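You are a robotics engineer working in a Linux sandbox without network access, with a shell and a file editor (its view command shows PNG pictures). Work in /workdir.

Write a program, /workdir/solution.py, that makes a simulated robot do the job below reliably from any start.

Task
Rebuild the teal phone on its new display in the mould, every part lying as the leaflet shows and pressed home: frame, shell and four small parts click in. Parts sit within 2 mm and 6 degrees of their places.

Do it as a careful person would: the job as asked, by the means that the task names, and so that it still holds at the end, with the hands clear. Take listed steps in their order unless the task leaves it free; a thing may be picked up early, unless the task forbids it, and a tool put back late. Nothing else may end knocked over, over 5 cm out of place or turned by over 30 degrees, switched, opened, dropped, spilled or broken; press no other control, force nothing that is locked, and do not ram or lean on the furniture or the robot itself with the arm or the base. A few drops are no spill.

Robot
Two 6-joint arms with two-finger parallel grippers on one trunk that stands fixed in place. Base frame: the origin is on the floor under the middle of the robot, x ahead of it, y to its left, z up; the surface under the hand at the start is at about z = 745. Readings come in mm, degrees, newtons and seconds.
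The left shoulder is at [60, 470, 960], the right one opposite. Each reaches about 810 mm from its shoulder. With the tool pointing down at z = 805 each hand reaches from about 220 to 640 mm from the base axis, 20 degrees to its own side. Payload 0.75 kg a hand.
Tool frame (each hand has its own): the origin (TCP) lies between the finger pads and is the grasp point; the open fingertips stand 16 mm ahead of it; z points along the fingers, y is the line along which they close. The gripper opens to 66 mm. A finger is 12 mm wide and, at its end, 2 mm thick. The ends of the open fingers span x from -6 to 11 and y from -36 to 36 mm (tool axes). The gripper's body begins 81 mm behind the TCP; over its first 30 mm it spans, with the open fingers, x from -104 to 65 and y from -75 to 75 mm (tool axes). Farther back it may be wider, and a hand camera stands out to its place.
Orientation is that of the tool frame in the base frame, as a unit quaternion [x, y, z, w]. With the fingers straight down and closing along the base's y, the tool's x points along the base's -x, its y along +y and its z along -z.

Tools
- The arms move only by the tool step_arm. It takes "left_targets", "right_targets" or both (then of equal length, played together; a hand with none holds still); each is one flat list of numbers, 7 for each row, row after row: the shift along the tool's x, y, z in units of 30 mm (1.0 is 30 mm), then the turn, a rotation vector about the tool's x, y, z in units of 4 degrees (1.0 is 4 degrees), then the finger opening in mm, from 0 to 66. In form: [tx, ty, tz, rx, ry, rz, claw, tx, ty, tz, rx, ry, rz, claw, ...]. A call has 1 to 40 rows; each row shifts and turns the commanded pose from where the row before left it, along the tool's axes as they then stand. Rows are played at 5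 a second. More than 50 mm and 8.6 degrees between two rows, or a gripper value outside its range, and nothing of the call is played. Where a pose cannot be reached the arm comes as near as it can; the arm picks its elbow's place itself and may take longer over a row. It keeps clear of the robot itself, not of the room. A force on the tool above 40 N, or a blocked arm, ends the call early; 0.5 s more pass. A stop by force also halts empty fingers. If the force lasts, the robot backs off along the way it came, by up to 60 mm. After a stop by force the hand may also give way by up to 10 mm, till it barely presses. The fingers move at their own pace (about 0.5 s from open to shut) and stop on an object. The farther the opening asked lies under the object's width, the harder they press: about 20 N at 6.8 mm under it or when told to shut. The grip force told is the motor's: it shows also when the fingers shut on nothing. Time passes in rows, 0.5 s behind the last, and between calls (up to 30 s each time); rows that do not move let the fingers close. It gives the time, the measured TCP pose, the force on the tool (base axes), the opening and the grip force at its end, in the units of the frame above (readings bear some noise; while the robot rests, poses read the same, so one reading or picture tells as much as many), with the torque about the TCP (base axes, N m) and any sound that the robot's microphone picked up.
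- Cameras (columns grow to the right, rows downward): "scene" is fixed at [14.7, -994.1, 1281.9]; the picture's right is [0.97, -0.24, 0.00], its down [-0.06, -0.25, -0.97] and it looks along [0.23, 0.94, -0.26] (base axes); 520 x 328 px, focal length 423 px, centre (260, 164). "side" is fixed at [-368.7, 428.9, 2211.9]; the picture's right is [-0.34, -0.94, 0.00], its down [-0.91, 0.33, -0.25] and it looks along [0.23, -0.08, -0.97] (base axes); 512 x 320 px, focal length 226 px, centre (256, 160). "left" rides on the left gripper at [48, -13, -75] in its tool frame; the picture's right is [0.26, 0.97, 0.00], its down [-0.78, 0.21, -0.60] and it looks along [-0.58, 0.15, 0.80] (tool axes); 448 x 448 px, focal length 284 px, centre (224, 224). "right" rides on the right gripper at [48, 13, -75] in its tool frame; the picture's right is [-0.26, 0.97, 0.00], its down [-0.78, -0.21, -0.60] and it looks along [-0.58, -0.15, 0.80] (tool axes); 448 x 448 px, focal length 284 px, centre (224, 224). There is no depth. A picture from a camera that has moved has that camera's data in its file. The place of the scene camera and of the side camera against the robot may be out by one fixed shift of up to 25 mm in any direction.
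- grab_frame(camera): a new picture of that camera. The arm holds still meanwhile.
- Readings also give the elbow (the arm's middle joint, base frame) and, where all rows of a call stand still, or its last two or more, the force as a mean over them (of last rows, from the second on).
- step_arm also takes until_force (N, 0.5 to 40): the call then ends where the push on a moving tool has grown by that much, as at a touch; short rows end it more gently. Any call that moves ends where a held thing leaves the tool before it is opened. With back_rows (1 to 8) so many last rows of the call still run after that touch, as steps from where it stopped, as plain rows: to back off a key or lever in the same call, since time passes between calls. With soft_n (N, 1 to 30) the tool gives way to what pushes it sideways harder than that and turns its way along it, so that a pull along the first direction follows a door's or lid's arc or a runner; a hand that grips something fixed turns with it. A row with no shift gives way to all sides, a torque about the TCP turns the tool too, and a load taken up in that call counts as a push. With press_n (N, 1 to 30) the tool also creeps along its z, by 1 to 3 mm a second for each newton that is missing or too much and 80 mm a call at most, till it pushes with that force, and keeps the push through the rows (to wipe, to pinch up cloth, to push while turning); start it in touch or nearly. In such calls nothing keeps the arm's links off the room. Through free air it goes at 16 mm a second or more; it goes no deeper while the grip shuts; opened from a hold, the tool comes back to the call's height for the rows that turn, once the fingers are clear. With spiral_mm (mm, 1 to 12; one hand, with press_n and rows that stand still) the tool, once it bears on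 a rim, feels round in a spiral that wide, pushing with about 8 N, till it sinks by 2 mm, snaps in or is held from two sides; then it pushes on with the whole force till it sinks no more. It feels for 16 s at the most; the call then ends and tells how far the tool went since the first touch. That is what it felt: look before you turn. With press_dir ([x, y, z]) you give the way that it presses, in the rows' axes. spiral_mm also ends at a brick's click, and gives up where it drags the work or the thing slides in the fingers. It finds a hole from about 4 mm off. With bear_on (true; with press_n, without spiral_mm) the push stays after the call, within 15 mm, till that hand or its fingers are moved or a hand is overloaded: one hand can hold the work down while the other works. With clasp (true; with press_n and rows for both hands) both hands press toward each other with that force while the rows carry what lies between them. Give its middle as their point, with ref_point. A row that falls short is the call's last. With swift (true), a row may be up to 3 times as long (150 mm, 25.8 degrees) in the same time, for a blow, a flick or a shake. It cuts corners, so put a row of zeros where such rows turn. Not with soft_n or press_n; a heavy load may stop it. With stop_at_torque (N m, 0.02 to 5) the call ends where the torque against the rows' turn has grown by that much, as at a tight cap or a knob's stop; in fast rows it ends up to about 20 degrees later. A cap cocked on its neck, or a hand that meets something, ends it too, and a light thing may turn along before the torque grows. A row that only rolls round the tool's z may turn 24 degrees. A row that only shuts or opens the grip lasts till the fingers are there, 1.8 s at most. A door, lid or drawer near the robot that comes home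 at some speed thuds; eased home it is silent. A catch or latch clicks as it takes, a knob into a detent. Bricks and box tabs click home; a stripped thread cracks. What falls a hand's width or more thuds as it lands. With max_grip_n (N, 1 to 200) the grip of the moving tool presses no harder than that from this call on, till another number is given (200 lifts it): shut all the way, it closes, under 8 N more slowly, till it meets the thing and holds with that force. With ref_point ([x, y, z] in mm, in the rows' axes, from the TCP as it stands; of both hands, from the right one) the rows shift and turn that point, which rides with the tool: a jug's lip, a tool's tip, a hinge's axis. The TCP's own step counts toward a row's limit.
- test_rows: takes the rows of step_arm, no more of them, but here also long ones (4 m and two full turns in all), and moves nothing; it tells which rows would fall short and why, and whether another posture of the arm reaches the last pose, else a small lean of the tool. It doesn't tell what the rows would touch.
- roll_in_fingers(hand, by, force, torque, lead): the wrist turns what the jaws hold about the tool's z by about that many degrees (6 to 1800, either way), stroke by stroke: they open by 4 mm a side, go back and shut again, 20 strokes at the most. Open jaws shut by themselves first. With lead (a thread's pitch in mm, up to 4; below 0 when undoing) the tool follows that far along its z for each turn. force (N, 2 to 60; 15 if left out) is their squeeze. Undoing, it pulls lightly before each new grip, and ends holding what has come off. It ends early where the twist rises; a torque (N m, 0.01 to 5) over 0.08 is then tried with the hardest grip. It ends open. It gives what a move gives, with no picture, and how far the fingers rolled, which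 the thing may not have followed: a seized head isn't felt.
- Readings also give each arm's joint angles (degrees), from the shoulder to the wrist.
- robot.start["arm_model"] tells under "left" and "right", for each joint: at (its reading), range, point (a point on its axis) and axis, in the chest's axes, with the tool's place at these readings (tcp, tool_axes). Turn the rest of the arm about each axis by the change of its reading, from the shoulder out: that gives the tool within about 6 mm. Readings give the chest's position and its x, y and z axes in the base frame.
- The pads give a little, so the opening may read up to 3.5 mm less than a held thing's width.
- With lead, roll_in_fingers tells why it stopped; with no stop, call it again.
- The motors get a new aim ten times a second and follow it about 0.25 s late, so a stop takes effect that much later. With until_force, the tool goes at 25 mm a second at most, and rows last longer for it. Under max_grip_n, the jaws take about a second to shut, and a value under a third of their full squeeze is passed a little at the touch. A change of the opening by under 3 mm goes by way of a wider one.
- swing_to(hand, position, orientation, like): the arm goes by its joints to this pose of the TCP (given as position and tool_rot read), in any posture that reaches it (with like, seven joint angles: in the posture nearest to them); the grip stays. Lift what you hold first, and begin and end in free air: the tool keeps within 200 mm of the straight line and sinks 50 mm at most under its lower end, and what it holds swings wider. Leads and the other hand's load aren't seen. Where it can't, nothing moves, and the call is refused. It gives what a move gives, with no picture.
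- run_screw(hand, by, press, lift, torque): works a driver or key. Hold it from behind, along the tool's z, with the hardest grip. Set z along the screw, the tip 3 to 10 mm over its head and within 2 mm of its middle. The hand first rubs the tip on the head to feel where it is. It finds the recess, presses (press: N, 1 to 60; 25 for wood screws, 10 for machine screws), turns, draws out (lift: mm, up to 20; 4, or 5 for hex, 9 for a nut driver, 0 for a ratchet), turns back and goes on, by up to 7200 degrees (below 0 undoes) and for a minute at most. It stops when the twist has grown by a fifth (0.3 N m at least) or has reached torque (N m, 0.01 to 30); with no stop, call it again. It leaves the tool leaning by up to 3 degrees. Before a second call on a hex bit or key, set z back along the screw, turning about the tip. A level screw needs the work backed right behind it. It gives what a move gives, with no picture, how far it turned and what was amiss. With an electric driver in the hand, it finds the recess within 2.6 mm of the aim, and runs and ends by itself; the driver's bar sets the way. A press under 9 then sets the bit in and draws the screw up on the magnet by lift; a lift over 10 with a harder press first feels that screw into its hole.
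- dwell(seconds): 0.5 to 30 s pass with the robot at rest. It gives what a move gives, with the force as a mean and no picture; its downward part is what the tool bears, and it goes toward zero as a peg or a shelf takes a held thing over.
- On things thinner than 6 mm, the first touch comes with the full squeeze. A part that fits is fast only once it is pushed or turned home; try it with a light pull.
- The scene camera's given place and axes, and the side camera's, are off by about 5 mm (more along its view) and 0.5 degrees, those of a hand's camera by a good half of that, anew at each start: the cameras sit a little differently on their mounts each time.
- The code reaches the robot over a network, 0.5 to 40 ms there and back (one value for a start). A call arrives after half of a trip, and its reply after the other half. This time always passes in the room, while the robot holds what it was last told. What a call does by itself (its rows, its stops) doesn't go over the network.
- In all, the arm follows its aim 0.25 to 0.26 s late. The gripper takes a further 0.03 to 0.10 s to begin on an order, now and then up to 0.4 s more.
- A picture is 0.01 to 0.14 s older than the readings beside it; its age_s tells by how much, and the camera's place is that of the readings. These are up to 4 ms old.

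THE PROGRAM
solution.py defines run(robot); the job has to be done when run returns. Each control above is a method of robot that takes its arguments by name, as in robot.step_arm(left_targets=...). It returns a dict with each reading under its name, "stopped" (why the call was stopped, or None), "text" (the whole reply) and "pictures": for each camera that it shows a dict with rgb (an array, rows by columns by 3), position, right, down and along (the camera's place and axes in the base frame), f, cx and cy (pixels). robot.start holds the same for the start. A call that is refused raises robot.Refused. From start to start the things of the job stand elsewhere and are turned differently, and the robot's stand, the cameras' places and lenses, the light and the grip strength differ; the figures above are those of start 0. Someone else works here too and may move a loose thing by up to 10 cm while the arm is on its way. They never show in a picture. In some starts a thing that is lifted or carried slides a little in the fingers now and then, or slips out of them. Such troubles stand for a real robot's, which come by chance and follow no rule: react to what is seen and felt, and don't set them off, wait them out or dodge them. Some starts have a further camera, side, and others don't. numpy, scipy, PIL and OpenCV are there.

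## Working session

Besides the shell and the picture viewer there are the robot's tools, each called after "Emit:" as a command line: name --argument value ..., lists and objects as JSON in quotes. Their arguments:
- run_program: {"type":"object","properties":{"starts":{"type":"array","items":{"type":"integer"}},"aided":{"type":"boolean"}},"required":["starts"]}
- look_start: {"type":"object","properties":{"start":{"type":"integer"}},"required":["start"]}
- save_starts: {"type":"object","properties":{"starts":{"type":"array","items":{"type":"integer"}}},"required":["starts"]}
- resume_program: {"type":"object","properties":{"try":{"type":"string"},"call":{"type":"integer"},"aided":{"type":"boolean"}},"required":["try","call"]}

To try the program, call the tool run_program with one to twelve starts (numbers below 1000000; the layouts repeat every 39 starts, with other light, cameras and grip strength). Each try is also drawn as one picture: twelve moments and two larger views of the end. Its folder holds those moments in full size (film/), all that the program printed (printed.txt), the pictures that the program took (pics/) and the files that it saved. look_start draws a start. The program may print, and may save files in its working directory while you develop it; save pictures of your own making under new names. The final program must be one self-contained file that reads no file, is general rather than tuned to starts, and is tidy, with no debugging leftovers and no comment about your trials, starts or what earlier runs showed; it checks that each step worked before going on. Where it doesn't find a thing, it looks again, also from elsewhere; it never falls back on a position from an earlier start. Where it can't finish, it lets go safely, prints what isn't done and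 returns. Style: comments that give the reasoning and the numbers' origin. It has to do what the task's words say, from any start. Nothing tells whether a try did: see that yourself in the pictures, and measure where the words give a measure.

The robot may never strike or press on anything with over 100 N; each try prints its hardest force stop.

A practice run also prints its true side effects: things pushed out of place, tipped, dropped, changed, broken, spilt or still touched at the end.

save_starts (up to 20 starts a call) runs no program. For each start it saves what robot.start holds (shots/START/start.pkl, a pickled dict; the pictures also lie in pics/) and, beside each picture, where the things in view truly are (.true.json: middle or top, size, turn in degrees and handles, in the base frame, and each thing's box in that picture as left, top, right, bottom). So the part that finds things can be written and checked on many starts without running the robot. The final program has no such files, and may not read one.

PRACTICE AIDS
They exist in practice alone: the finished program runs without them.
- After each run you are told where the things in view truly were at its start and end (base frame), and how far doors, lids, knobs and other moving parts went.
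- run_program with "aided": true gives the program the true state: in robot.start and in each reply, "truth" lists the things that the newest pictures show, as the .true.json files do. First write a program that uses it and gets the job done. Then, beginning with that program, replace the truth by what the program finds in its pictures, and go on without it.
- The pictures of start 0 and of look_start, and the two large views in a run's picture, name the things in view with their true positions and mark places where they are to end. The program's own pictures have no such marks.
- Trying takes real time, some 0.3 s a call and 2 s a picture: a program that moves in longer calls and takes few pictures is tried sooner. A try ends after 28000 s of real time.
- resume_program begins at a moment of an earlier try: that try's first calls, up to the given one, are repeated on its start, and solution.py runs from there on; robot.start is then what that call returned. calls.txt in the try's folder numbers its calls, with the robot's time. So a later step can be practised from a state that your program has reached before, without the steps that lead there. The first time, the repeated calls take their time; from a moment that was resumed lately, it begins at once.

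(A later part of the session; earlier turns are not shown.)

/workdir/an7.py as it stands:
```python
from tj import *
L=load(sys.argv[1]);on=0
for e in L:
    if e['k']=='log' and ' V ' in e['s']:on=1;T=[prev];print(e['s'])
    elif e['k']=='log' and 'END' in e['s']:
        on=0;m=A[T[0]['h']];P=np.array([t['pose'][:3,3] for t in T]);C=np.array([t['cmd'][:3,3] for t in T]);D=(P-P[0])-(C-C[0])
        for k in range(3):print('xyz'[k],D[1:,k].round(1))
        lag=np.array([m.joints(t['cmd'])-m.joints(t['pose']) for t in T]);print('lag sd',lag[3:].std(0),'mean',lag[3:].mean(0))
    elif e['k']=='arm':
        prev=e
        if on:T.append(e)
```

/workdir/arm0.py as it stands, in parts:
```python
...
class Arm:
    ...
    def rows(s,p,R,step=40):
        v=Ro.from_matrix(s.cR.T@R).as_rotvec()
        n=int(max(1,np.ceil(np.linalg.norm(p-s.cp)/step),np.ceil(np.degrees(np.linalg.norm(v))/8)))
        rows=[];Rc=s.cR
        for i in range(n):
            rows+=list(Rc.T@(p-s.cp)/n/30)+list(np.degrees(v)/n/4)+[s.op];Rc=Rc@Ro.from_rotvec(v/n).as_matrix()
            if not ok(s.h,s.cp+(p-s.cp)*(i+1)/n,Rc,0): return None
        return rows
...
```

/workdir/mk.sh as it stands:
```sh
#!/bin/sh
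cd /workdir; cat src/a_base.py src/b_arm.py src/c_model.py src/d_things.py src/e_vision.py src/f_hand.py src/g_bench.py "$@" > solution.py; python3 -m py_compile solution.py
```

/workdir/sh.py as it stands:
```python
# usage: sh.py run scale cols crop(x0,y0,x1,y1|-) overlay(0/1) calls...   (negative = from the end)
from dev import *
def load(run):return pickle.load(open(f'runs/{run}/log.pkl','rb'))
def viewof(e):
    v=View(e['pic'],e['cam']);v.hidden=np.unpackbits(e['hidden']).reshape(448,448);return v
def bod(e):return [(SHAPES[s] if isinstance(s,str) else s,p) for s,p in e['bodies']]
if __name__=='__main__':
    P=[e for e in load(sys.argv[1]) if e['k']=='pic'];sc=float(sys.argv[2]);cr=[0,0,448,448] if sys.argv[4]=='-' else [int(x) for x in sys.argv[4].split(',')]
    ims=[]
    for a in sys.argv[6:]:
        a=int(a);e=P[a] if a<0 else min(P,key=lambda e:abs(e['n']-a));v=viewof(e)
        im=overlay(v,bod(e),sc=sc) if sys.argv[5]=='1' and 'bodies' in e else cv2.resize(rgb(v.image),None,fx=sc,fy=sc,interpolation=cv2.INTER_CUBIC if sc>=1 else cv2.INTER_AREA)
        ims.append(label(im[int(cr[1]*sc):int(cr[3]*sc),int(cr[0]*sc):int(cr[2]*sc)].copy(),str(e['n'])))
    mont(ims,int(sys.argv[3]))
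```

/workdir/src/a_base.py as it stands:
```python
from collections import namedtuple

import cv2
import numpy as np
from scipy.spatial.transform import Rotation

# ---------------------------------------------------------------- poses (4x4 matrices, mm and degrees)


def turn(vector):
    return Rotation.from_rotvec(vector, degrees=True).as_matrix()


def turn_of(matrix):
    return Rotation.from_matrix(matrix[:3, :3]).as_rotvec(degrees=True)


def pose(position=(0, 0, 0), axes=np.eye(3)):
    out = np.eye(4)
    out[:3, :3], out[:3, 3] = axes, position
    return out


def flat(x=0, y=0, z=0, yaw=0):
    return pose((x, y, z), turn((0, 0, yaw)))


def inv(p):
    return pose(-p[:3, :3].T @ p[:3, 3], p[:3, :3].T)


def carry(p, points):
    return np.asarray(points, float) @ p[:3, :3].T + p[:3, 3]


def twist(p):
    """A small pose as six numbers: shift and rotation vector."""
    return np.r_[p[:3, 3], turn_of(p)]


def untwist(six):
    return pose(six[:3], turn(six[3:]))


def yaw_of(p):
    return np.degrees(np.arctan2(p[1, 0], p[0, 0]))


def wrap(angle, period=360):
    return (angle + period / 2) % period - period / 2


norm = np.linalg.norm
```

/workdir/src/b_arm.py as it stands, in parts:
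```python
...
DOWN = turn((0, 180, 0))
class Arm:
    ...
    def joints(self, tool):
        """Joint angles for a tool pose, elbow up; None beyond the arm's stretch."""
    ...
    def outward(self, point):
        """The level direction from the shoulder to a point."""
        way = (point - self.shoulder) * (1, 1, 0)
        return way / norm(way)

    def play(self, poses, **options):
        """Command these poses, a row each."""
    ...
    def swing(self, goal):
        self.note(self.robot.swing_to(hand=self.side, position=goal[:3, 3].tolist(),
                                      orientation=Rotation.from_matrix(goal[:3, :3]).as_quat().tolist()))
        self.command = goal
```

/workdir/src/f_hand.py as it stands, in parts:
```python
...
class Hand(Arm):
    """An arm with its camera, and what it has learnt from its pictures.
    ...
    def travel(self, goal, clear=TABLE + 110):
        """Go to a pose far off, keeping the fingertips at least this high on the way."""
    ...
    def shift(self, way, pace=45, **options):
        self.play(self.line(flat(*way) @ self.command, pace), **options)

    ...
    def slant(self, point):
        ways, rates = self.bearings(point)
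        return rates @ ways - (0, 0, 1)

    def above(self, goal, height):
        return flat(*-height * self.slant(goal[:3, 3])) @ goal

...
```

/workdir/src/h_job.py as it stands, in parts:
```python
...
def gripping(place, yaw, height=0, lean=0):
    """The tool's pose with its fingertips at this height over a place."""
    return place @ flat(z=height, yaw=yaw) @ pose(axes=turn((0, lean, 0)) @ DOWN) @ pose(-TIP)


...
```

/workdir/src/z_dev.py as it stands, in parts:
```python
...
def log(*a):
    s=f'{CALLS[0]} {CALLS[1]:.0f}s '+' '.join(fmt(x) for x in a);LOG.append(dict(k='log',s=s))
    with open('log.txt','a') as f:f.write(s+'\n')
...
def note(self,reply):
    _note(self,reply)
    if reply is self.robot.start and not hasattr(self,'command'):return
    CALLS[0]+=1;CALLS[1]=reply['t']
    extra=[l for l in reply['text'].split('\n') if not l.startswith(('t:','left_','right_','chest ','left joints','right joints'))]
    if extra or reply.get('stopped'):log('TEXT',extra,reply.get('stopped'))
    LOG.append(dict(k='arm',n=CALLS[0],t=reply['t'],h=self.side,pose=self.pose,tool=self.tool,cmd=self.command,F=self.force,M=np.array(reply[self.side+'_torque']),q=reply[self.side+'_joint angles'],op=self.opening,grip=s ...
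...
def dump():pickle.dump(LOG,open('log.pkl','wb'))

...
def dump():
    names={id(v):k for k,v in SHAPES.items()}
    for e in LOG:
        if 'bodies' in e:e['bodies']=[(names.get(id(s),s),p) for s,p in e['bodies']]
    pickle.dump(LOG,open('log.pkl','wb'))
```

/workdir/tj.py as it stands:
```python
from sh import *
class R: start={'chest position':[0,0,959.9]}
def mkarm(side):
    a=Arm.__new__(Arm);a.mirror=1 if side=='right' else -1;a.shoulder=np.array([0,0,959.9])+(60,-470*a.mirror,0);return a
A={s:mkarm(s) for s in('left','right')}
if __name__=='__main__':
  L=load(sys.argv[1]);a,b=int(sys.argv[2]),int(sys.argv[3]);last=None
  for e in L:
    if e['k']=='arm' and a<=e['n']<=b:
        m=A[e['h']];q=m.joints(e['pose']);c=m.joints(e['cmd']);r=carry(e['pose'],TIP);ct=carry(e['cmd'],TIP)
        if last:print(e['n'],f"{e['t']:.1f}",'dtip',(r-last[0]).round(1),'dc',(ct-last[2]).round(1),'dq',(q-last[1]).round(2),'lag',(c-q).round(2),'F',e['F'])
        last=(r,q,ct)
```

```bash
cd /workdir && cat > an8.py <<'E'
from tj import *
L=load(sys.argv[1]);a,b=int(sys.argv[2]),int(sys.argv[3]);last=None
for e in L:
    if e['k']=='arm' and a<=e['n']<=b:
        m=A[e['h']];o=m.outward(e['pose'][:3,3]);s=np.cross((0,0,1),o);B=np.array([o,s,(0,0,1)])
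        if last is not None:print(e['n'],'cmd',e['cmd'][:3,3].round(2),Rotation.from_matrix(e['cmd'][:3,:3]).as_quat().round(4).tolist(),'d',(B@(e['pose'][:3,3]-last)).round(1),'F',(B@e['F']).round(1),e['q'])
        last=e['pose'][:3,3]
E
python3 an8.py 019_start2 40 56;  python3 an8.py 019_start2 131 147; python3 an8.py 019_start2 77 93
```

```text
41 cmd [289.59 -39.1  860.4 ] [0.7071, -0.7071, -0.0, -0.0] d [-0.8 -0.1 -2.6] F [ 3.7 -0.6  1.8] [61.9, 33.4, 0.0, 81.5, 0.0, 65.9, -28.1]
42 cmd [289.43 -39.18 859.9 ] [0.7071, -0.7071, -0.0, -0.0] d [ 0.1  0.6 -0.1] F [ 0.4 -0.   0.7] [62.0, 33.4, 0.0, 81.5, 0.0, 65.9, -27.9]
43 cmd [289.27 -39.27 859.4 ] [0.7071, -0.7071, -0.0, -0.0] d [-0.6  0.3 -0.8] F [-2.9 -0.2  0.2] [62.0, 33.4, 0.0, 81.7, 0.0, 65.8, -28.2]
44 cmd [289.12 -39.36 858.9 ] [0.7071, -0.7071, -0.0, -0.0] d [-0.1  0.2 -0.1] F [3.7 0.6 0.9] [62.0, 33.4, 0.0, 81.7, 0.0, 65.8, -27.8]
45 cmd [288.96 -39.44 858.4 ] [0.7071, -0.7071, -0.0, -0.0] d [-0.1  0.  -0.1] F [ 2.7 -0.2  0.1] [62.0, 33.4, 0.0, 81.7, 0.0, 65.8, -27.8]
46 cmd [288.8  -39.53 857.9 ] [0.7071, -0.7071, -0.0, -0.0] d [-1.6  0.2 -1.5] F [1.8 0.  0.3] [62.0, 33.4, 0.0, 82.0, 0.0, 65.7, -28.1]
47 cmd [288.64 -39.61 857.4 ] [0.7071, -0.7071, -0.0, -0.0] d [-0.1  0.5 -0.1] F [-0.8 -0.1  0.2] [62.1, 33.4, 0.0, 82.0, 0.0, 65.7, -28.0]
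48 cmd [288.48 -39.7  856.9 ] [0.7071, -0.7071, -0.0, -0.0] d [0. 0. 0.] F [-2.  -0.4 -0.2] [62.1, 33.4, 0.0, 82.0, 0.0, 65.7, -27.8]
49 cmd [288.32 -39.79 856.4 ] [0.7071, -0.7071, -0.0, -0.0] d [0.2 0.3 0. ] F [-0.  -0.1  1.5] [62.2, 33.5, 0.0, 82.0, 0.0, 65.7, -27.7]
50 cmd [288.17 -39.87 855.9 ] [0.7071, -0.7071, -0.0, -0.0] d [ 0.8  0.1 -0.2] F [2.4 0.2 1.4] [62.2, 33.5, 0.0, 82.0, 0.0, 65.4, -28.0]
51 cmd [288.01 -39.96 855.4 ] [0.7071, -0.7071, -0.0, -0.0] d [-0.4  0.1 -0.9] F [-2.  -0.4  1. ] [62.2, 33.5, 0.0, 82.2, 0.0, 65.3, -27.7]
52 cmd [287.85 -40.05 854.9 ] [0.7071, -0.7071, -0.0, -0.0] d [ 0.5  0.1 -0.1] F [-0.9 -0.9  1.6] [62.2, 33.5, 0.0, 82.2, 0.0, 65.1, -27.7]
53 cmd [287.69 -40.13 854.4 ] [0.7071, -0.7071, -0.0, -0.0] d [-0.9  0.6  0. ] F [ 1.  -0.   1.2] [62.2, 33.5, 0.0, 82.2, 0.1, 65.3, -28.2]
54 cmd [287.53 -40.22 853.9 ] [0.7071, -0.7071, -0.0, -0.0] d [ 0.9 -0.1 -0.4] F [0.7 0.6 0.8] [62.3, 33.5, 0.0, 82.2, -0.1, 65.0, -27.8]
55 cmd [287.37 -40.31 853.4 ] [0.7071, -0.7071, -0.0, -0.0] d [-1.5 -0.1 -2. ] F [ 3.5 -0.6  1.3] [62.3, 33.5, 0.0, 82.7, -0.1, 64.7, -27.8]
56 cmd [287.22 -40.39 852.9 ] [0.7071, -0.7071, -0.0, -0.0] d [-0.1 -0.  -0.1] F [0.8 0.3 0.8] [62.3, 33.5, 0.0, 82.7, -0.1, 64.7, -27.9]
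132 cmd [288.77 -49.81 860.4 ] [0.7157, 0.6984, -0.0, 0.0] d [-2.7 -0.2 -5.5] F [9.3 0.8 0.4] [66.1, 53.0, 0.0, 45.9, 0.0, 82.6, -25.0]
133 cmd [288.64 -49.77 859.9 ] [0.7071, 0.7071, -0.0, 0.0] d [ 0.   0.  -2.2] F [10.5  0.8  1.1] [66.1, 53.0, 0.0, 46.3, 0.0, 82.1, -23.9]
134 cmd [288.51 -49.72 859.4 ] [0.7157, 0.6984, -0.0, 0.0] d [-0.1 -0.5 -0.1] F [ 1.8 -0.  -0.5] [66.1, 53.0, 0.0, 46.3, 0.1, 82.1, -25.3]
135 cmd [288.38 -49.67 858.9 ] [0.7071, 0.7071, -0.0, 0.0] d [-0.6 -0.1  0.3] F [4.1 0.1 0.4] [66.2, 53.0, 0.0, 46.3, -0.2, 82.4, -23.9]
136 cmd [288.25 -49.62 858.4 ] [0.7157, 0.6984, -0.0, 0.0] d [ 0.9 -0.7  2.1] F [-12.    0.1  -0.2] [66.2, 53.0, 0.0, 45.9, 0.0, 82.5, -24.7]
137 cmd [288.12 -49.57 857.9 ] [0.7071, 0.7071, -0.0, 0.0] d [ 0.3 -0.6 -0.1] F [ 5.8 -0.6  0.5] [66.3, 53.0, 0.0, 45.9, -0.2, 82.4, -24.0]
138 cmd [287.99 -49.52 857.4 ] [0.7157, 0.6984, -0.0, 0.0] d [-0.1 -0.5 -0.2] F [-8.  -0.5 -0.6] [66.3, 53.0, 0.0, 46.0, 0.0, 82.4, -24.8]
139 cmd [287.86 -49.47 856.9 ] [0.7071, 0.7071, -0.0, 0.0] d [-0.3  0.   0. ] F [-8.3  0.3 -0.9] [66.3, 53.0, 0.0, 46.0, 0.0, 82.5, -24.0]
140 cmd [287.73 -49.42 856.4 ] [0.7157, 0.6984, -0.0, 0.0] d [ 1.2  0.3 -1.7] F [ 6.9 -0.3  1. ] [66.3, 53.1, 0.0, 46.2, -0.1, 81.8, -24.9]
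141 cmd [287.6  -49.38 855.9 ] [0.7071, 0.7071, -0.0, 0.0] d [-0.1 -0.1  0. ] F [-1.6 -0.6  0.4] [66.3, 53.1, 0.0, 46.2, -0.1, 81.9, -23.8]
142 cmd [287.47 -49.33 855.4 ] [0.7157, 0.6984, -0.0, 0.0] d [ 0.   0.  -0.1] F [-0.4 -0.4  0.2] [66.3, 53.1, 0.0, 46.2, -0.1, 81.9, -24.9]
143 cmd [287.34 -49.28 854.9 ] [0.7071, 0.7071, -0.0, 0.0] d [-1.  -0.  -1.5] F [7.1 0.  0.9] [66.3, 53.1, 0.0, 46.5, -0.1, 81.9, -24.1]
144 cmd [287.21 -49.23 854.4 ] [0.7157, 0.6984, -0.0, 0.0] d [-1.1 -0.4 -3.4] F [ 9.9 -0.1  0. ] [66.3, 53.1, 0.0, 47.1, 0.0, 81.3, -25.0]
145 cmd [287.08 -49.18 853.9 ] [0.7071, 0.7071, -0.0, 0.0] d [-0.1  0.  -0.7] F [8.9 0.6 0.2] [66.3, 53.1, 0.0, 47.3, 0.0, 81.2, -24.1]
146 cmd [286.95 -49.13 853.4 ] [0.7157, 0.6984, -0.0, 0.0] d [-0.1  0.3 -0.6] F [9.3 0.8 0.6] [66.3, 53.1, 0.0, 47.5, -0.1, 81.0, -24.8]
147 cmd [286.82 -49.08 852.9 ] [0.7071, 0.7071, -0.0, 0.0] d [-0.  -0.5  0. ] F [-4.7 -0.7 -0.6] [66.3, 53.1, 0.0, 47.5, 0.1, 81.0, -24.0]
78 cmd [288.77 -49.81 860.4 ] [0.7071, 0.7071, -0.0, 0.0] d [-0.7 -0.4 -1.9] F [-7.9  0.2  0.2] [66.2, 51.7, 0.0, 47.1, 0.0, 82.1, -23.6]
79 cmd [288.64 -49.77 859.9 ] [0.7071, 0.7071, -0.0, 0.0] d [-0.5 -0.3 -0.6] F [1.3 0.2 1.9] [66.3, 51.7, 0.0, 47.2, 0.0, 82.1, -23.6]
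80 cmd [288.51 -49.72 859.4 ] [0.7071, 0.7071, -0.0, 0.0] d [ 0.   0.  -0.1] F [-2.5  0.5  0.8] [66.3, 51.7, 0.0, 47.2, 0.0, 82.0, -23.6]
81 cmd [288.38 -49.67 858.9 ] [0.7071, 0.7071, -0.0, 0.0] d [-0.1 -0.2 -0.2] F [-2.1 -0.4  2.1] [66.3, 51.7, 0.0, 47.2, -0.1, 82.0, -23.5]
82 cmd [288.25 -49.62 858.4 ] [0.7071, 0.7071, -0.0, 0.0] d [ 0.4  0.1 -1.1] F [4.7 0.  2. ] [66.3, 51.7, 0.0, 47.4, -0.1, 81.9, -23.5]
83 cmd [288.12 -49.57 857.9 ] [0.7071, 0.7071, -0.0, 0.0] d [-0.6 -0.3 -0.7] F [-1.7 -0.9  2.1] [66.3, 51.7, 0.0, 47.5, -0.1, 81.8, -23.5]
84 cmd [287.99 -49.52 857.4 ] [0.7071, 0.7071, -0.0, 0.0] d [-0.3  0.  -1. ] F [-4.7  0.1  1.8] [66.3, 51.8, 0.0, 47.6, -0.1, 81.6, -23.5]
85 cmd [287.86 -49.47 856.9 ] [0.7071, 0.7071, -0.0, 0.0] d [ 0.3  0.2 -1.4] F [ 4.2 -0.2  1.5] [66.3, 51.8, 0.0, 47.8, -0.1, 81.3, -23.5]
86 cmd [287.73 -49.42 856.4 ] [0.7071, 0.7071, -0.0, 0.0] d [-0.5 -0.2 -0.4] F [-7.4 -0.8  1.4] [66.3, 51.8, 0.0, 48.0, -0.1, 81.3, -23.5]
87 cmd [287.6  -49.38 855.9 ] [0.7071, 0.7071, -0.0, 0.0] d [-0.2 -0.   0. ] F [-1.9 -0.5  1.2] [66.3, 51.8, 0.0, 47.9, -0.1, 81.4, -23.5]
88 cmd [287.47 -49.33 855.4 ] [0.7071, 0.7071, -0.0, 0.0] d [ 0.   0.  -0.1] F [-1.3 -0.1  2. ] [66.3, 51.8, 0.0, 47.9, -0.1, 81.4, -23.5]
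89 cmd [287.34 -49.28 854.9 ] [0.7071, 0.7071, -0.0, 0.0] d [ 0.5 -0.  -0.5] F [ 4.1 -0.5  1.3] [66.3, 51.8, 0.0, 48.0, -0.1, 81.2, -23.5]
90 cmd [287.21 -49.23 854.4 ] [0.7071, 0.7071, -0.0, 0.0] d [ 0.   0.  -0.2] F [-0.9 -0.   1.4] [66.3, 51.8, 0.0, 48.0, -0.1, 81.2, -23.5]
91 cmd [287.08 -49.18 853.9 ] [0.7071, 0.7071, -0.0, 0.0] d [-1.  -0.  -1.7] F [5.5 1.  2. ] [66.3, 51.9, 0.0, 48.3, -0.1, 80.9, -23.5]
92 cmd [286.95 -49.13 853.4 ] [0.7071, 0.7071, -0.0, 0.0] d [ 0.   0.  -0.2] F [-2.6 -0.4  1. ] [66.3, 51.9, 0.0, 48.4, -0.1, 80.9, -23.5]
93 cmd [286.82 -49.08 852.9 ] [0.7071, 0.7071, -0.0, 0.0] d [-1.1 -0.1 -2.4] F [-2.6 -0.   0.6] [66.3, 51.9, 0.0, 48.8, -0.1, 80.7, -23.5]
```

```bash
cd /workdir && cat > x4.py <<'E'
def run(robot):
  try:
    H=[Hand(robot,'right'),Hand(robot,'left')]
    for h in H:h.swing(pose((350,-400*h.mirror,950),DOWN))
    home=gripping(flat(285.3,-45.2,830.1,-90),0);h.swing(home)
    def go(rows):h.play(rows+rows[-1:]*2)
    log('T wiggle')
    for k in range(12):go([home@flat(yaw=1.5),home])
    log('T tiny y')
    for k in range(24):go([flat(y=.15)@h.command])
    log('T lift');home=h.command
    for k in range(12):go([flat(z=2.3)@home,home])
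    log('T swing');q=h.joints(home)
    for k in range(10):
        h.note(robot.swing_to(hand='left',position=home[:3,3].tolist(),orientation=Rotation.from_matrix(home[:3,:3]).as_quat().tolist(),like=[-q[0],q[1],0,q[2],-q[3],q[4],-q[5]]))
    log('T side');s=np.cross((0,0,1),h.outward(home[:3,3]))
    for k in range(12):go([flat(*s*2.5*(k%2))@home])
    log('T zero')
    for k in range(6):go([h.command])
  finally:dump()
E
./mk.sh src/h_job.py src/z_dev.py x4.py
cat > an8.py <<'E'
from tj import *
L=load(sys.argv[1]);a,b=int(sys.argv[2]),int(sys.argv[3]);last=None
for e in L:
    if e['k']=='log':print(e['s'])
    if e['k']=='arm' and a<=e['n']<=b:
        m=A[e['h']];o=m.outward(e['pose'][:3,3]);s=np.cross((0,0,1),o);B=np.array([o,s,(0,0,1)])
        if last is not None:print(e['n'],e['cmd'][:3,3].round(2),'d',(B@(e['pose'][:3,3]-last)).round(1),'F',(B@e['F']).round(1),*e['q'])
        last=e['pose'][:3,3]
E
```

```text
(no output)
```

Emit:
run_program --starts '[2]'

```text
start 2: the program ran to its end; ended at 91 s after 79 calls; force stops 0; side effects: none; picture: runs/020_start2/film.png
truly, at the start (base frame, mm): small display middle [404.0, 367.0, 759.0], turned -100.0 degrees; earpiece middle [425.0, -142.0, 760.0], turned -83.0 degrees; selfie camera middle [431.0, -187.0, 760.0], turned -83.0 degrees; vibration motor middle [420.0, -96.0, 760.0], turned -83.0 degrees; main board middle [554.0, -86.0, 759.0], turned -83.0 degrees; charging board middle [560.0, -141.0, 760.0], turned -83.0 degrees; headphone jack middle [437.0, -239.0, 760.0], turned -83.0 degrees; slim battery middle [569.0, -215.0, 760.0], turned -83.0 degrees; mid frame middle [493.0, 351.0, 760.0], turned -100.0 degrees; main camera middle [475.0, -89.0, 760.0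], turned -83.0 degrees; shield lid middle [482.0, -141.0, 759.0], turned -83.0 degrees; loudspeaker middle [488.0, -194.0, 760.0], turned -83.0 degrees; teal phone shell middle [581.0, 334.0, 762.0], turned -100.0 degrees; module rest middle [507.0, -164.0, 751.0], turned -83.0 degrees; display mould middle [510.0, 105.0, 758.0], turned -90.0 degrees; panel rest middle [493.0, 351.0, 751.0], turned -100.0 degrees
truly, at the end (base frame, mm): small display middle [404.0, 367.0, 759.0], turned -100.0 degrees; main board middle [554.0, -86.0, 759.0], turned -83.0 degrees; charging board middle [560.0, -141.0, 760.0], turned -83.0 degrees; slim battery middle [569.0, -215.0, 760.0], turned -83.0 degrees; mid frame middle [493.0, 351.0, 760.0], turned -100.0 degrees; teal phone shell middle [581.0, 334.0, 762.0], turned -100.0 degrees; module rest middle [507.0, -164.0, 751.0], turned -83.0 degrees; display mould middle [510.0, 105.0, 758.0], turned -90.0 degrees; red phone middle [650.0, -675.0, 785.0], turned -90.0 degrees; panel rest middle [493.0, 351.0, 751.0], turned -100.0 degrees
```

```bash
cd /workdir && python3 an8.py 020_start2 3 100
```

```text
3 6s T wiggle
4 [285.3 -48.6 846. ] d [1.2 1.2 0.4] F [-6.5 -0.1  0. ] 66.6 51.7 0.0 50.2 0.0 79.3 -23.7
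5 [285.3 -48.6 846. ] d [ 0.1  0.1 -0.1] F [-7.6  0.3  0.1] 66.6 51.7 0.0 50.2 0.0 79.3 -23.8
6 [285.3 -48.6 846. ] d [ 0.1  0.1 -0.3] F [-7.7 -1.   0.9] 66.6 51.8 0.0 50.1 0.0 79.3 -23.9
7 [285.3 -48.6 846. ] d [0. 0. 0.] F [-8.1  0.6  1. ] 66.6 51.8 0.0 50.1 0.0 79.3 -23.6
8 [285.3 -48.6 846. ] d [ 0.  -0.2 -0.4] F [3.6 0.4 1.4] 66.6 51.8 0.0 50.1 0.0 79.3 -23.8
9 [285.3 -48.6 846. ] d [-0.1  0.  -0.1] F [-1.4  0.1  1.1] 66.6 51.8 0.0 50.1 0.0 79.3 -23.8
10 [285.3 -48.6 846. ] d [0. 0. 0.] F [-11.7   0.2   0.2] 66.6 51.8 0.0 50.1 0.0 79.3 -23.7
11 [285.3 -48.6 846. ] d [ 0.   0.  -0.1] F [-2.7  0.5  1. ] 66.6 51.9 0.0 50.1 0.0 79.3 -23.8
12 [285.3 -48.6 846. ] d [0. 0. 0.] F [-7.3  0.1  0.6] 66.6 51.9 0.0 50.0 0.0 79.3 -23.9
13 [285.3 -48.6 846. ] d [ 0.   0.1 -0.1] F [-2.2 -0.3  1. ] 66.6 51.9 0.0 50.0 0.0 79.3 -23.7
14 [285.3 -48.6 846. ] d [ 0.   0.  -0.1] F [-7.9  0.1 -1. ] 66.6 51.9 0.0 50.0 0.0 79.3 -23.8
15 [285.3 -48.6 846. ] d [ 0.   0.1 -0.1] F [-4.3 -0.4  0.5] 66.6 51.9 0.0 50.0 0.0 79.3 -23.8
15 21s T tiny y
16 [285.3  -48.45 846.  ] d [-0.1  0.2  0. ] F [-4.6  0.8  0.2] 66.6 51.9 0.0 50.0 0.0 79.4 -23.8
17 [285.3 -48.3 846. ] d [-0.1  0.   0. ] F [-3.2 -0.4  0.1] 66.6 51.9 0.0 50.0 0.0 79.4 -23.8
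18 [285.3  -48.15 846.  ] d [ 0.   0.  -0.1] F [-2.9  0.2  0.3] 66.6 51.9 0.0 50.0 0.0 79.4 -23.8
19 [285.3 -48.  846. ] d [-0.5  0.1 -0.8] F [0.6 0.1 0.7] 66.6 51.9 0.0 50.1 0.0 79.4 -23.8
20 [285.3  -47.85 846.  ] d [0. 0. 0.] F [-1.7  0.9 -0.6] 66.6 52.0 0.0 50.1 0.0 79.4 -23.8
21 [285.3 -47.7 846. ] d [-0.1  0.  -0.1] F [ 0.7 -1.3  1.5] 66.6 52.0 0.0 50.1 0.0 79.4 -23.8
22 [285.3  -47.55 846.  ] d [0.  0.1 0. ] F [-1.3  0.1  0.8] 66.5 52.0 0.0 50.1 0.0 79.4 -23.8
23 [285.3 -47.4 846. ] d [ 0.   0.  -0.1] F [ 0.4 -0.2  0.6] 66.5 52.0 0.0 50.1 0.0 79.4 -23.8
24 [285.3  -47.25 846.  ] d [-1.3 -0.1 -2.3] F [ 4.5 -0.3  0.7] 66.5 52.0 0.0 50.6 0.0 79.2 -23.8
25 [285.3 -47.1 846. ] d [ 0.   0.  -0.1] F [5.  1.  0.5] 66.5 52.0 0.0 50.6 0.0 79.2 -23.8
26 [285.3  -46.95 846.  ] d [-0.1  0.   0. ] F [ 1.3 -0.2 -0.6] 66.5 52.0 0.0 50.6 0.0 79.2 -23.8
27 [285.3 -46.8 846. ] d [0.  0.1 0. ] F [ 1.1  0.1 -0.7] 66.5 52.0 0.0 50.6 0.0 79.2 -23.8
28 [285.3  -46.65 846.  ] d [0. 0. 0.] F [1.2 0.2 0.3] 66.5 52.0 0.0 50.6 0.0 79.2 -23.8
29 [285.3 -46.5 846. ] d [0. 0. 0.] F [ 1.2  0.3 -0.4] 66.5 52.0 0.0 50.6 0.0 79.2 -23.8
30 [285.3  -46.35 846.  ] d [0. 0. 0.] F [0.3 0.5 0.7] 66.5 52.0 0.0 50.6 0.0 79.2 -23.8
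31 [285.3 -46.2 846. ] d [0. 0. 0.] F [5.5 0.  0.2] 66.5 51.9 0.0 50.6 0.0 79.2 -23.8
32 [285.3  -46.05 846.  ] d [ 0.   0.  -0.1] F [5.1 0.1 0.3] 66.5 51.9 0.0 50.7 0.0 79.1 -23.8
33 [285.3 -45.9 846. ] d [0.  0.  0.1] F [-4.9  0.3 -0.2] 66.5 51.9 0.0 50.7 0.0 79.1 -23.7
34 [285.3  -45.75 846.  ] d [ 0.1 -0.   0.1] F [-3.9  0.1 -0.4] 66.5 51.9 0.0 50.6 0.0 79.1 -23.7
35 [285.3 -45.6 846. ] d [ 0.1 -0.   0. ] F [-2.3 -1.3 -0.4] 66.5 51.9 0.0 50.6 0.0 79.1 -23.7
36 [285.3  -45.45 846.  ] d [0. 0. 0.] F [ 4.1 -0.1 -0.3] 66.5 51.9 0.0 50.6 0.0 79.1 -23.7
37 [285.3 -45.3 846. ] d [-0.1  0.   0. ] F [4.  0.7 0.7] 66.5 51.9 0.0 50.6 0.0 79.1 -23.7
38 [285.3  -45.15 846.  ] d [0. 0. 0.] F [-0.1  0.  -0.3] 66.5 51.9 0.0 50.6 0.0 79.1 -23.7
39 [285.3 -45.  846. ] d [0. 0. 0.] F [-0.5 -1.  -1.2] 66.5 51.9 0.0 50.6 0.0 79.1 -23.7
39 48s T lift
40 [285.3 -45.  846. ] d [0. 0. 0.] F [ 4.2  0.3 -0.2] 66.5 51.9 0.0 50.6 0.0 79.1 -23.7
41 [285.3 -45.  846. ] d [-0.4 -0.2 -0.7] F [ 7.6 -0.1  0.7] 66.5 51.9 0.0 50.8 0.0 79.0 -23.7
42 [285.3 -45.  846. ] d [-0.1  0.   0. ] F [-0.6 -0.2  0.1] 66.5 51.9 0.0 50.8 0.0 79.0 -23.7
43 [285.3 -45.  846. ] d [-0.2  0.1 -0.2] F [8.9 0.2 1. ] 66.5 51.9 0.0 50.9 0.0 79.0 -23.7
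44 [285.3 -45.  846. ] d [-0.2  0.1 -0.1] F [ 0.6 -0.1 -1.2] 66.5 51.9 0.0 50.9 0.0 79.0 -23.7
45 [285.3 -45.  846. ] d [0.  0.  0.2] F [ 0.9 -0.2  1.2] 66.5 51.9 0.0 50.9 0.0 79.0 -23.7
46 [285.3 -45.  846. ] d [-0.4 -0.1  0.4] F [-1.6  0.1  0. ] 66.5 51.9 0.0 50.9 0.0 79.2 -23.7
47 [285.3 -45.  846. ] d [0.  0.1 0.1] F [-2.8 -0.2 -0.3] 66.5 51.9 0.0 50.8 0.0 79.2 -23.7
48 [285.3 -45.  846. ] d [-0.1  0.1  0.1] F [-1.   0.1  0.4] 66.5 51.9 0.0 50.8 0.0 79.2 -23.7
49 [285.3 -45.  846. ] d [0.  0.1 0. ] F [ 5.7 -0.3  1.4] 66.5 51.9 0.0 50.8 0.0 79.2 -23.7
50 [285.3 -45.  846. ] d [ 0.1 -0.   0.1] F [-2.1  0.6  1.1] 66.5 51.9 0.0 50.8 0.0 79.2 -23.7
51 [285.3 -45.  846. ] d [0.2 0.  0. ] F [ 5.6 -0.   1. ] 66.5 51.9 0.0 50.8 0.0 79.1 -23.7
51 64s T swing
52 [285.3 -45.  846. ] d [-0.9  0.  -1.9] F [ 9.  -0.5 -0.3] 66.5 51.9 0.0 51.2 0.0 78.9 -23.7
53 [285.3 -45.  846. ] d [-0.8  0.  -1.3] F [10.2 -0.6 -0.5] 66.5 51.9 0.0 51.4 0.0 78.7 -23.7
54 [285.3 -45.  846. ] d [0. 0. 0.] F [ 9.3 -1.   0.1] 66.5 51.9 0.0 51.5 0.0 78.7 -23.7
55 [285.3 -45.  846. ] d [-0.1  0.   0. ] F [ 9.3 -0.5  0. ] 66.5 51.8 0.0 51.5 0.0 78.7 -23.7
56 [285.3 -45.  846. ] d [0. 0. 0.] F [ 9.6  0.1 -0.4] 66.5 51.8 0.0 51.5 0.0 78.7 -23.7
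57 [285.3 -45.  846. ] d [0.  0.  0.1] F [ 8.3 -0.5 -0.5] 66.5 51.8 0.0 51.5 0.0 78.7 -23.7
58 [285.3 -45.  846. ] d [-0.1  0.   0. ] F [ 7.7  0.4 -1.2] 66.5 51.8 0.0 51.5 0.0 78.7 -23.7
59 [285.3 -45.  846. ] d [0. 0. 0.] F [ 7.8 -0.8 -0.4] 66.5 51.8 0.0 51.6 0.0 78.7 -23.7
60 [285.3 -45.  846. ] d [0. 0. 0.] F [6.8 0.1 0.1] 66.5 51.8 0.0 51.6 0.0 78.7 -23.7
61 [285.3 -45.  846. ] d [-0.1  0.   0.1] F [ 7.6 -0.4 -0.5] 66.5 51.8 0.0 51.6 0.0 78.7 -23.7
61 71s T side
62 [285.3 -45.  846. ] d [0.  0.1 0. ] F [ 7.  -0.3 -0.1] 66.5 51.8 0.0 51.6 0.0 78.7 -23.7
63 [287.59 -44.   846.  ] d [0.1 2.6 0. ] F [ 4.6 -0.2  0.7] 66.2 51.8 0.0 51.6 0.0 78.6 -23.9
64 [285.3 -45.  846. ] d [-0.  -0.1  0.1] F [ 9.8  0.  -0.8] 66.2 51.7 0.0 51.6 0.0 78.6 -23.9
65 [287.59 -44.   846.  ] d [0. 0. 0.] F [ 7.7  0.2 -0.8] 66.2 51.7 0.0 51.7 0.0 78.6 -23.9
66 [285.3 -45.  846. ] d [ 0.1 -0.   0.2] F [-6.   0.6 -1.7] 66.2 51.7 0.0 51.7 0.0 78.6 -23.9
67 [287.59 -44.   846.  ] d [0.1 0.1 0.2] F [ 1.3 -0.7 -0.2] 66.2 51.7 0.0 51.6 0.0 78.6 -23.9
68 [285.3 -45.  846. ] d [-0.2  0.2  0.2] F [ 1.5  0.7 -1.7] 66.2 51.7 0.0 51.6 0.0 78.6 -23.9
69 [287.59 -44.   846.  ] d [0.  0.5 0. ] F [ 9.7 -0.  -0.8] 66.1 51.7 0.0 51.6 0.0 78.6 -24.0
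70 [285.3 -45.  846. ] d [-0.2  0.1  0. ] F [ 9.5  0.  -0.1] 66.1 51.7 0.0 51.7 0.0 78.6 -24.0
71 [287.59 -44.   846.  ] d [0. 0. 0.] F [ 6.5  0.3 -0.4] 66.1 51.6 0.0 51.7 0.0 78.6 -24.0
72 [285.3 -45.  846. ] d [0.  0.  0.1] F [ 6.9 -0.2 -0.2] 66.1 51.6 0.0 51.7 0.0 78.6 -24.0
73 [287.59 -44.   846.  ] d [0.  0.  0.1] F [-2.6  0.1 -0.9] 66.1 51.6 0.0 51.7 0.0 78.6 -24.0
73 84s T zero
74 [287.59 -44.   846.  ] d [ 0.1 -0.   0.2] F [-2.2 -0.2 -0.7] 66.1 51.6 0.0 51.7 0.0 78.6 -24.0
75 [287.59 -44.   846.  ] d [0. 0. 0.] F [ 4.6 -0.3 -0.3] 66.1 51.6 0.0 51.7 0.0 78.6 -24.0
76 [287.59 -44.   846.  ] d [ 0.4  0.1 -0.1] F [ 4.9 -0.4 -0.4] 66.1 51.6 0.0 51.7 0.0 78.6 -24.0
77 [287.59 -44.   846.  ] d [0. 0. 0.] F [ 4.1 -0.4 -0.9] 66.1 51.6 0.0 51.7 0.0 78.6 -24.0
78 [287.59 -44.   846.  ] d [0.  0.  0.1] F [ 4.9 -0.5  0.6] 66.1 51.6 0.0 51.7 0.0 78.6 -24.0
79 [287.59 -44.   846.  ] d [0. 0. 0.] F [ 3.2 -0.7 -1. ] 66.1 51.6 0.0 51.7 0.0 78.6 -24.0
```

```bash
cd /workdir && cat > x4.py <<'E'
def run(robot):
  try:
    H=[Hand(robot,'right'),Hand(robot,'left')]
    for h in H:h.swing(pose((350,-400*h.mirror,950),DOWN))
    def sw(h,g):
        q=h.joints(g);m=h.mirror
        try:
            h.note(robot.swing_to(hand=h.side,position=g[:3,3].tolist(),orientation=Rotation.from_matrix(g[:3,:3]).as_quat().tolist(),like=[m*q[0],q[1],0,q[2],m*q[3],q[4],m*q[5]]));h.command=g
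        except robot.Refused as e:log('refused',e)
    for h in H:
      home=gripping(flat(285,-45,790,-90),180 if h.side=='right' else 0)
      h.travel(h.above(home,45),0);sw(h,h.above(home,15))
      s=h.slant(home[:3,3]);log('V',h.side,0)
      for k in range(16):sw(h,flat(*.5*s)@h.command)
      log('END');log('V',h.side,1)
      for k in range(20):sw(h,flat(*3*s)@h.command)
      log('END')
      h.shift((0,0,100))
      h.travel(pose((350,-400*h.mirror,950),DOWN))
  finally:dump()
E
./mk.sh src/h_job.py src/z_dev.py x4.py
```

```text
(no output)
```

Emit:
run_program --starts '[2]'

```text
start 2: the program ran to its end; ended at 73 s after 82 calls; force stops 0; side effects: none; picture: runs/021_start2/film.png
truly, at the start (base frame, mm): small display middle [404.0, 367.0, 759.0], turned -100.0 degrees; earpiece middle [425.0, -142.0, 760.0], turned -83.0 degrees; selfie camera middle [431.0, -187.0, 760.0], turned -83.0 degrees; vibration motor middle [420.0, -96.0, 760.0], turned -83.0 degrees; main board middle [554.0, -86.0, 759.0], turned -83.0 degrees; charging board middle [560.0, -141.0, 760.0], turned -83.0 degrees; headphone jack middle [437.0, -239.0, 760.0], turned -83.0 degrees; slim battery middle [569.0, -215.0, 760.0], turned -83.0 degrees; mid frame middle [493.0, 351.0, 760.0], turned -100.0 degrees; main camera middle [475.0, -89.0, 760.0], turned -83.0 degrees; shield lid middle [482.0, -141.0, 759.0], turned -83.0 degrees; loudspeaker middle [488.0, -194.0, 760.0], turned -83.0 degrees; teal phone shell middle [581.0, 334.0, 762.0], turned -100.0 degrees; module rest middle [507.0, -164.0, 751.0], turned -83.0 degrees; display mould middle [510.0, 105.0, 758.0], turned -90.0 degrees; panel rest middle [493.0, 351.0,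 751.0], turned -100.0 degrees
truly, at the end (base frame, mm): small display middle [404.0, 367.0, 759.0], turned -100.0 degrees; main board middle [554.0, -86.0, 759.0], turned -83.0 degrees; charging board middle [560.0, -141.0, 760.0], turned -83.0 degrees; headphone jack middle [437.0, -239.0, 760.0], turned -83.0 degrees; slim battery middle [569.0, -215.0, 760.0], turned -83.0 degrees; mid frame middle [493.0, 351.0, 760.0], turned -100.0 degrees; loudspeaker middle [488.0, -194.0, 760.0], turned -83.0 degrees; teal phone shell middle [581.0, 334.0, 762.0], turned -100.0 degrees; panel rest middle [493.0, 351.0, 751.0], turned -100.0 degrees; module rest middle [507.0, -164.0, 751.0], turned -83.0 degrees; display mould middle [510.0, 105.0, 758.0], turned -90.0 degrees; red phone middle [650.0, -675.0, 785.0], turned -90.0 degrees
```

```bash
cd /workdir && python3 an7.py 021_start2; grep -c refused runs/021_start2/log.txt; grep -E "refused|TEXT" runs/021_start2/log.txt | head -5;  python3 tj.py 021_start2 4 41 | cut -c1-170
```

```text
4 8s V right 0
x [11.4 11.5 11.7 12.  12.1 12.2 11.8 11.9 12.  12.4 12.5 11.9 12.1 12.  12.2 11.8]
y [6.5 6.6 6.7 6.7 6.8 6.8 6.9 6.9 7.  7.1 7.  6.7 6.7 6.7 6.8 6.9]
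z [37.6 37.8 38.1 38.6 38.2 38.5 37.9 38.2 38.5 37.8 38.2 37.9 38.1 38.3 38.6 38.2]
lag sd [0.02 0.05 0.08 0.01 0.08 0.05] mean [ 0.08 -0.45  0.1   0.07 -0.25  0.18]
20 19s V right 1
x [-0.3  0.1 -0.6 -0.4  0.3 -0.4  0.3 -0.2  0.5 -0.1 -0.5  0.2  0.3  0.3 -0.2  0.4  0.1  1.2  2.6  3.5]
y [-1.1 -0.6 -1.5 -1.2 -0.6 -1.2 -0.9 -1.  -0.7 -0.5 -1.4 -1.  -0.5 -0.8 -0.9 -0.6 -0.7  0.1  0.7  1.3]
z [-2.8 -2.1 -2.9 -2.6 -2.4 -2.2 -2.1 -2.2 -2.  -2.3 -2.5 -2.2 -2.  -2.2 -2.3 -2.  -1.3  1.6  4.6  7.5]
lag sd [0.06 0.26 0.21 0.1  0.26 0.39] mean [ 0.09 -0.46 -0.16  0.16  0.15 -0.04]
44 42s V left 0
x [ 9.5  9.5  9.6  9.7  9.9 10.  10.3 10.5 10.6 10.3 10.5 10.6 10.8 10.6 10.8 10.4]
y [-3.8 -3.4 -3.5 -3.5 -3.6 -3.6 -4.  -4.1 -4.1 -3.4 -3.6 -3.6 -4.  -3.9 -4.  -2.8]
z [38.3 37.4 37.8 38.2 38.6 39.  39.4 39.7 40.  38.8 39.2 39.5 39.8 39.9 40.  38.1]
lag sd [0.04 0.03 0.15 0.05 0.1  0.05] mean [-0.04 -0.68  0.05  0.05 -0.41  0.1 ]
60 54s V left 1
x [0.6 0.8 0.7 0.3 1.1 0.4 0.3 0.2 0.7 0.3 0.1 0.8 0.5 0.5 1.2 2.  2.8 3.6 4.3 5. ]
y [-1.5 -0.4 -1.  -0.3 -1.  -0.4 -0.6 -1.2 -1.  -0.4 -0.9 -1.1 -0.3 -0.2 -0.7 -1.2 -1.7 -2.1 -2.4 -2.7]
z [ 0.2 -0.2  0.6  0.   0.3 -0.2  0.5  0.1  0.4 -0.4  0.   0.4 -0.3  0.3  1.6  4.6  7.6 10.6 13.7 16.7]
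lag sd [0.12 0.45 0.27 0.05 0.39 0.4 ] mean [-0.19 -0.46  0.03  0.1  -0.28 -0.38]
0
5 8.3 dtip [-0.3 -0.4 -1.8] dc [-11.9  -7.2 -39.4] dq [-0.    0.16  0.1   0.04 -0.15 -0.02] lag [ 0.03 -0.41 -0.11  0.06 -0.09  0.08] F [-0.3  1.5  3.2]
6 9.0 dtip [ 0.   0.  -0.3] dc [-0.2 -0.1 -0.5] dq [ 0.    0.03  0.01 -0.   -0.04  0.  ] lag [ 0.04 -0.42 -0.06  0.06 -0.14  0.09] F [ 0.4 -0.3  2.5]
7 9.7 dtip [ 0.   0.  -0.2] dc [-0.2 -0.1 -0.5] dq [ 0.    0.02  0.01 -0.   -0.03  0.  ] lag [ 0.05 -0.41  0.    0.06 -0.2   0.11] F [0.7 1.2 2.8]
8 10.4 dtip [0.1 0.  0. ] dc [-0.2 -0.1 -0.5] dq [-0.01  0.01 -0.02 -0.    0.01 -0.01] lag [ 0.08 -0.4   0.09  0.06 -0.3   0.13] F [0.8 0.5 2.9]
9 11.2 dtip [ 0.   0.  -0.9] dc [-0.2 -0.1 -0.5] dq [ 0.01  0.02  0.16 -0.04 -0.29  0.03] lag [ 0.07 -0.4  -0.    0.1  -0.1   0.11] F [1.3 1.4 2.3]
10 11.9 dtip [-0.1 -0.1 -0.2] dc [-0.2 -0.1 -0.5] dq [-0.01  0.06 -0.07  0.04  0.12 -0.03] lag [ 0.1  -0.44  0.14  0.06 -0.31  0.15] F [0.4 0.9 2.3]
11 12.6 dtip [-0.5  0.  -1.1] dc [-0.2 -0.1 -0.5] dq [ 0.07  0.    0.24 -0.04 -0.35  0.  ] lag [ 0.04 -0.42 -0.03  0.1  -0.06  0.15] F [0.8 1.  2.1]
12 13.3 dtip [-0.1 -0.1 -0.2] dc [-0.2 -0.1 -0.5] dq [-0.01  0.06 -0.07  0.04  0.12 -0.03] lag [ 0.06 -0.46  0.11  0.06 -0.26  0.19] F [0.9 0.8 1.8]
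13 14.0 dtip [ 0.   0.  -0.2] dc [-0.2 -0.1 -0.5] dq [ 0.    0.02  0.01 -0.   -0.03  0.  ] lag [ 0.07 -0.46  0.17  0.06 -0.33  0.21] F [0.7 1.4 2.4]
14 14.7 dtip [ 0.2  0.  -1.2] dc [-0.2 -0.1 -0.5] dq [-0.02  0.13  0.01 -0.   -0.15 -0.02] lag [ 0.11 -0.57  0.22  0.06 -0.27  0.24] F [1.  1.4 2.6]
15 15.4 dtip [-0.1 -0.1 -0.1] dc [-0.2 -0.1 -0.5] dq [ 0.   -0.01  0.05  0.   -0.03  0.  ] lag [ 0.11 -0.53  0.24  0.06 -0.33  0.24] F [0.4 1.6 2.3]
16 16.1 dtip [-0.7 -0.4 -0.8] dc [-0.2 -0.1 -0.5] dq [ 0.05 -0.04  0.25  0.   -0.21  0.05] lag [ 0.07 -0.47  0.06  0.06 -0.21  0.21] F [1.2 1.8 2.5]
17 16.9 dtip [ 0.  -0.1 -0.3] dc [-0.2 -0.1 -0.5] dq [-0.01  0.01  0.04 -0.   -0.05 -0.01] lag [ 0.09 -0.46  0.09  0.06 -0.24  0.22] F [0.1 1.3 2.5]
18 17.6 dtip [-0.2 -0.1 -0.3] dc [-0.2 -0.1 -0.5] dq [ 0.02 -0.    0.07  0.   -0.07  0.02] lag [ 0.09 -0.44  0.09  0.06 -0.27  0.22] F [0.9 0.9 1.9]
19 18.3 dtip [ 0.   0.  -0.2] dc [-0.2 -0.1 -0.5] dq [ 0.    0.02  0.01 -0.   -0.03  0.  ] lag [ 0.1  -0.43  0.15  0.06 -0.33  0.23] F [ 1.9 -0.1  2.3]
20 19.0 dtip [-0.6  0.  -0.9] dc [-0.2 -0.1 -0.5] dq [ 0.06  0.04  0.12  0.   -0.16  0.06] lag [ 0.05 -0.45  0.09  0.06 -0.26  0.18] F [0.4 1.2 2.7]
21 19.7 dtip [-0.5 -1.2 -3.3] dc [-0.2 -0.1 -0.5] dq [-0.    0.05  0.64 -0.04 -0.8   0.02] lag [ 0.06 -0.48 -0.48  0.1   0.45  0.17] F [0.5 0.9 3. ]
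22 20.4 dtip [-0.5  0.  -2.3] dc [-0.9 -0.5 -3. ] dq [ 0.05  0.2   0.14  0.   -0.34  0.05] lag [ 0.08 -0.53 -0.23  0.1   0.26  0.19] F [0.5 1.1 2.3]
23 21.2 dtip [-1.7 -1.4 -3.8] dc [-0.9 -0.5 -3. ] dq [ 0.09  0.12  0.63  0.04 -0.64  0.07] lag [ 0.06 -0.5  -0.48  0.06  0.36  0.19] F [0.9 1.4 2.5]
24 21.9 dtip [-0.7 -0.2 -2.7] dc [-0.9 -0.5 -3. ] dq [ 0.06  0.2   0.23  0.   -0.43  0.14] lag [ 0.07 -0.54 -0.34  0.06  0.26  0.12] F [0.3 0.8 2.3]
25 22.6 dtip [-0.3  0.  -2.8] dc [-0.9 -0.5 -3. ] dq [ 0.05  0.21  0.23 -0.04 -0.55  0.07] lag [ 0.1  -0.59 -0.2   0.1   0.28  0.13] F [1.  2.6 2.9]
26 23.3 dtip [-1.6 -1.1 -2.8] dc [-0.9 -0.5 -3. ] dq [ 0.11  0.02  0.6   0.   -0.62  0.11] lag [ 0.06 -0.44 -0.44  0.1   0.37  0.09] F [0.5 0.3 3.7]
27 24.0 dtip [-0.3 -0.2 -2.9] dc [-0.9 -0.5 -3. ] dq [ 0.07  0.28  0.12 -0.13 -0.37  0.14] lag [ 0.07 -0.55 -0.21  0.23  0.22  0.02] F [0.7 0.7 2.3]
28 24.8 dtip [-1.4 -0.6 -3.1] dc [-0.9 -0.5 -3. ] dq [ 0.07  0.13  0.46  0.13 -0.63 -0.  ] lag [ 0.07 -0.5  -0.32  0.1   0.32  0.09] F [1.2 1.4 2.2]
29 25.5 dtip [-0.3 -0.2 -2.8] dc [-0.9 -0.5 -3. ] dq [ 0.02  0.26  0.14 -0.   -0.4   0.02] lag [ 0.12 -0.58 -0.13  0.1   0.2   0.15] F [0.5 0.  2.5]
30 26.2 dtip [-1.5 -0.3 -3.3] dc [-0.9 -0.5 -3. ] dq [ 0.19  0.24  0.3  -0.13 -0.51  0.19] lag [ 0.   -0.63 -0.1   0.23  0.19  0.03] F [-0.5  0.3  2.6]
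31 26.9 dtip [-1.4 -1.5 -3.2] dc [-0.9 -0.5 -3. ] dq [ 0.02  0.04  0.68  0.13 -0.75 -0.06] lag [ 0.06 -0.48 -0.46  0.1   0.43  0.16] F [0.4 0.5 2.2]
32 27.7 dtip [-0.2 -0.1 -2.7] dc [-0.9 -0.5 -3. ] dq [ 0.02  0.28  0.08 -0.   -0.37  0.02] lag [ 0.11 -0.56 -0.23  0.1   0.28  0.22] F [-0.3  1.6  1.9]
33 28.4 dtip [-0.9 -0.  -2.8] dc [-0.9 -0.5 -3. ] dq [ 0.14  0.28  0.11 -0.14 -0.36  0.22] lag [ 0.04 -0.64 -0.03  0.23  0.13  0.07] F [0.4 0.4 3.2]
34 29.1 dtip [-0.9 -0.8 -3.2] dc [-0.9 -0.5 -3. ] dq [ 0.05  0.21  0.36 -0.   -0.57  0.06] lag [ 0.07 -0.63 -0.09  0.23  0.18  0.08] F [0.5 0.7 2.5]
35 29.8 dtip [-1.5 -0.6 -3.1] dc [-0.9 -0.5 -3. ] dq [ 0.08  0.17  0.42  0.14 -0.62 -0.  ] lag [ 0.06 -0.58 -0.22  0.1   0.29  0.16] F [1.4 1.8 2.7]
36 30.5 dtip [-0.3 -0.3 -2.7] dc [-0.9 -0.5 -3. ] dq [ 0.02  0.26  0.13 -0.   -0.39  0.02] lag [ 0.12 -0.63 -0.06  0.1   0.18  0.22] F [0.5 0.1 3.4]
37 31.3 dtip [-1.3 -0.6 -2.3] dc [-0.9 -0.5 -3. ] dq [ 0.11  0.11  0.34  0.   -0.45  0.11] lag [ 0.08 -0.51 -0.12  0.1   0.12  0.18] F [0.7 0.9 6.2]
38 32.0 dtip [ 0.2  0.3 -0.1] dc [-0.9 -0.5 -3. ] dq [ 0.02 -0.05  0.12 -0.09 -0.29  0.73] lag [ 0.13 -0.24  0.04  0.19 -0.09 -0.47] F [ 0.2 -1.1 12.4]
39 32.7 dtip [ 0.4  0.1 -0. ] dc [-0.9 -0.5 -3. ] dq [ 0.02  0.   -0.01 -0.19 -0.07  0.63] lag [ 0.18 -0.01  0.31  0.37 -0.52 -1.02] F [-0.8 -1.8 17.1]
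40 33.4 dtip [ 0.   0.2 -0.1] dc [-0.9 -0.5 -3. ] dq [ 0.01 -0.16  0.35 -0.01 -0.55  0.17] lag [ 0.25  0.39  0.22  0.38 -0.47 -1.12] F [-3.2 -4.1 20.5]
41 34.6 dtip [-6.  -8.1 75.7] dc [-0.9 -0.5 97. ] dq [ 0.2  -8.23 -1.79  0.09 12.66 -1.04] lag [ 0.13 -1.89 -0.47  0.28 -0.15 -0.  ] F [ 0.5 -0.1 -3.8]
```

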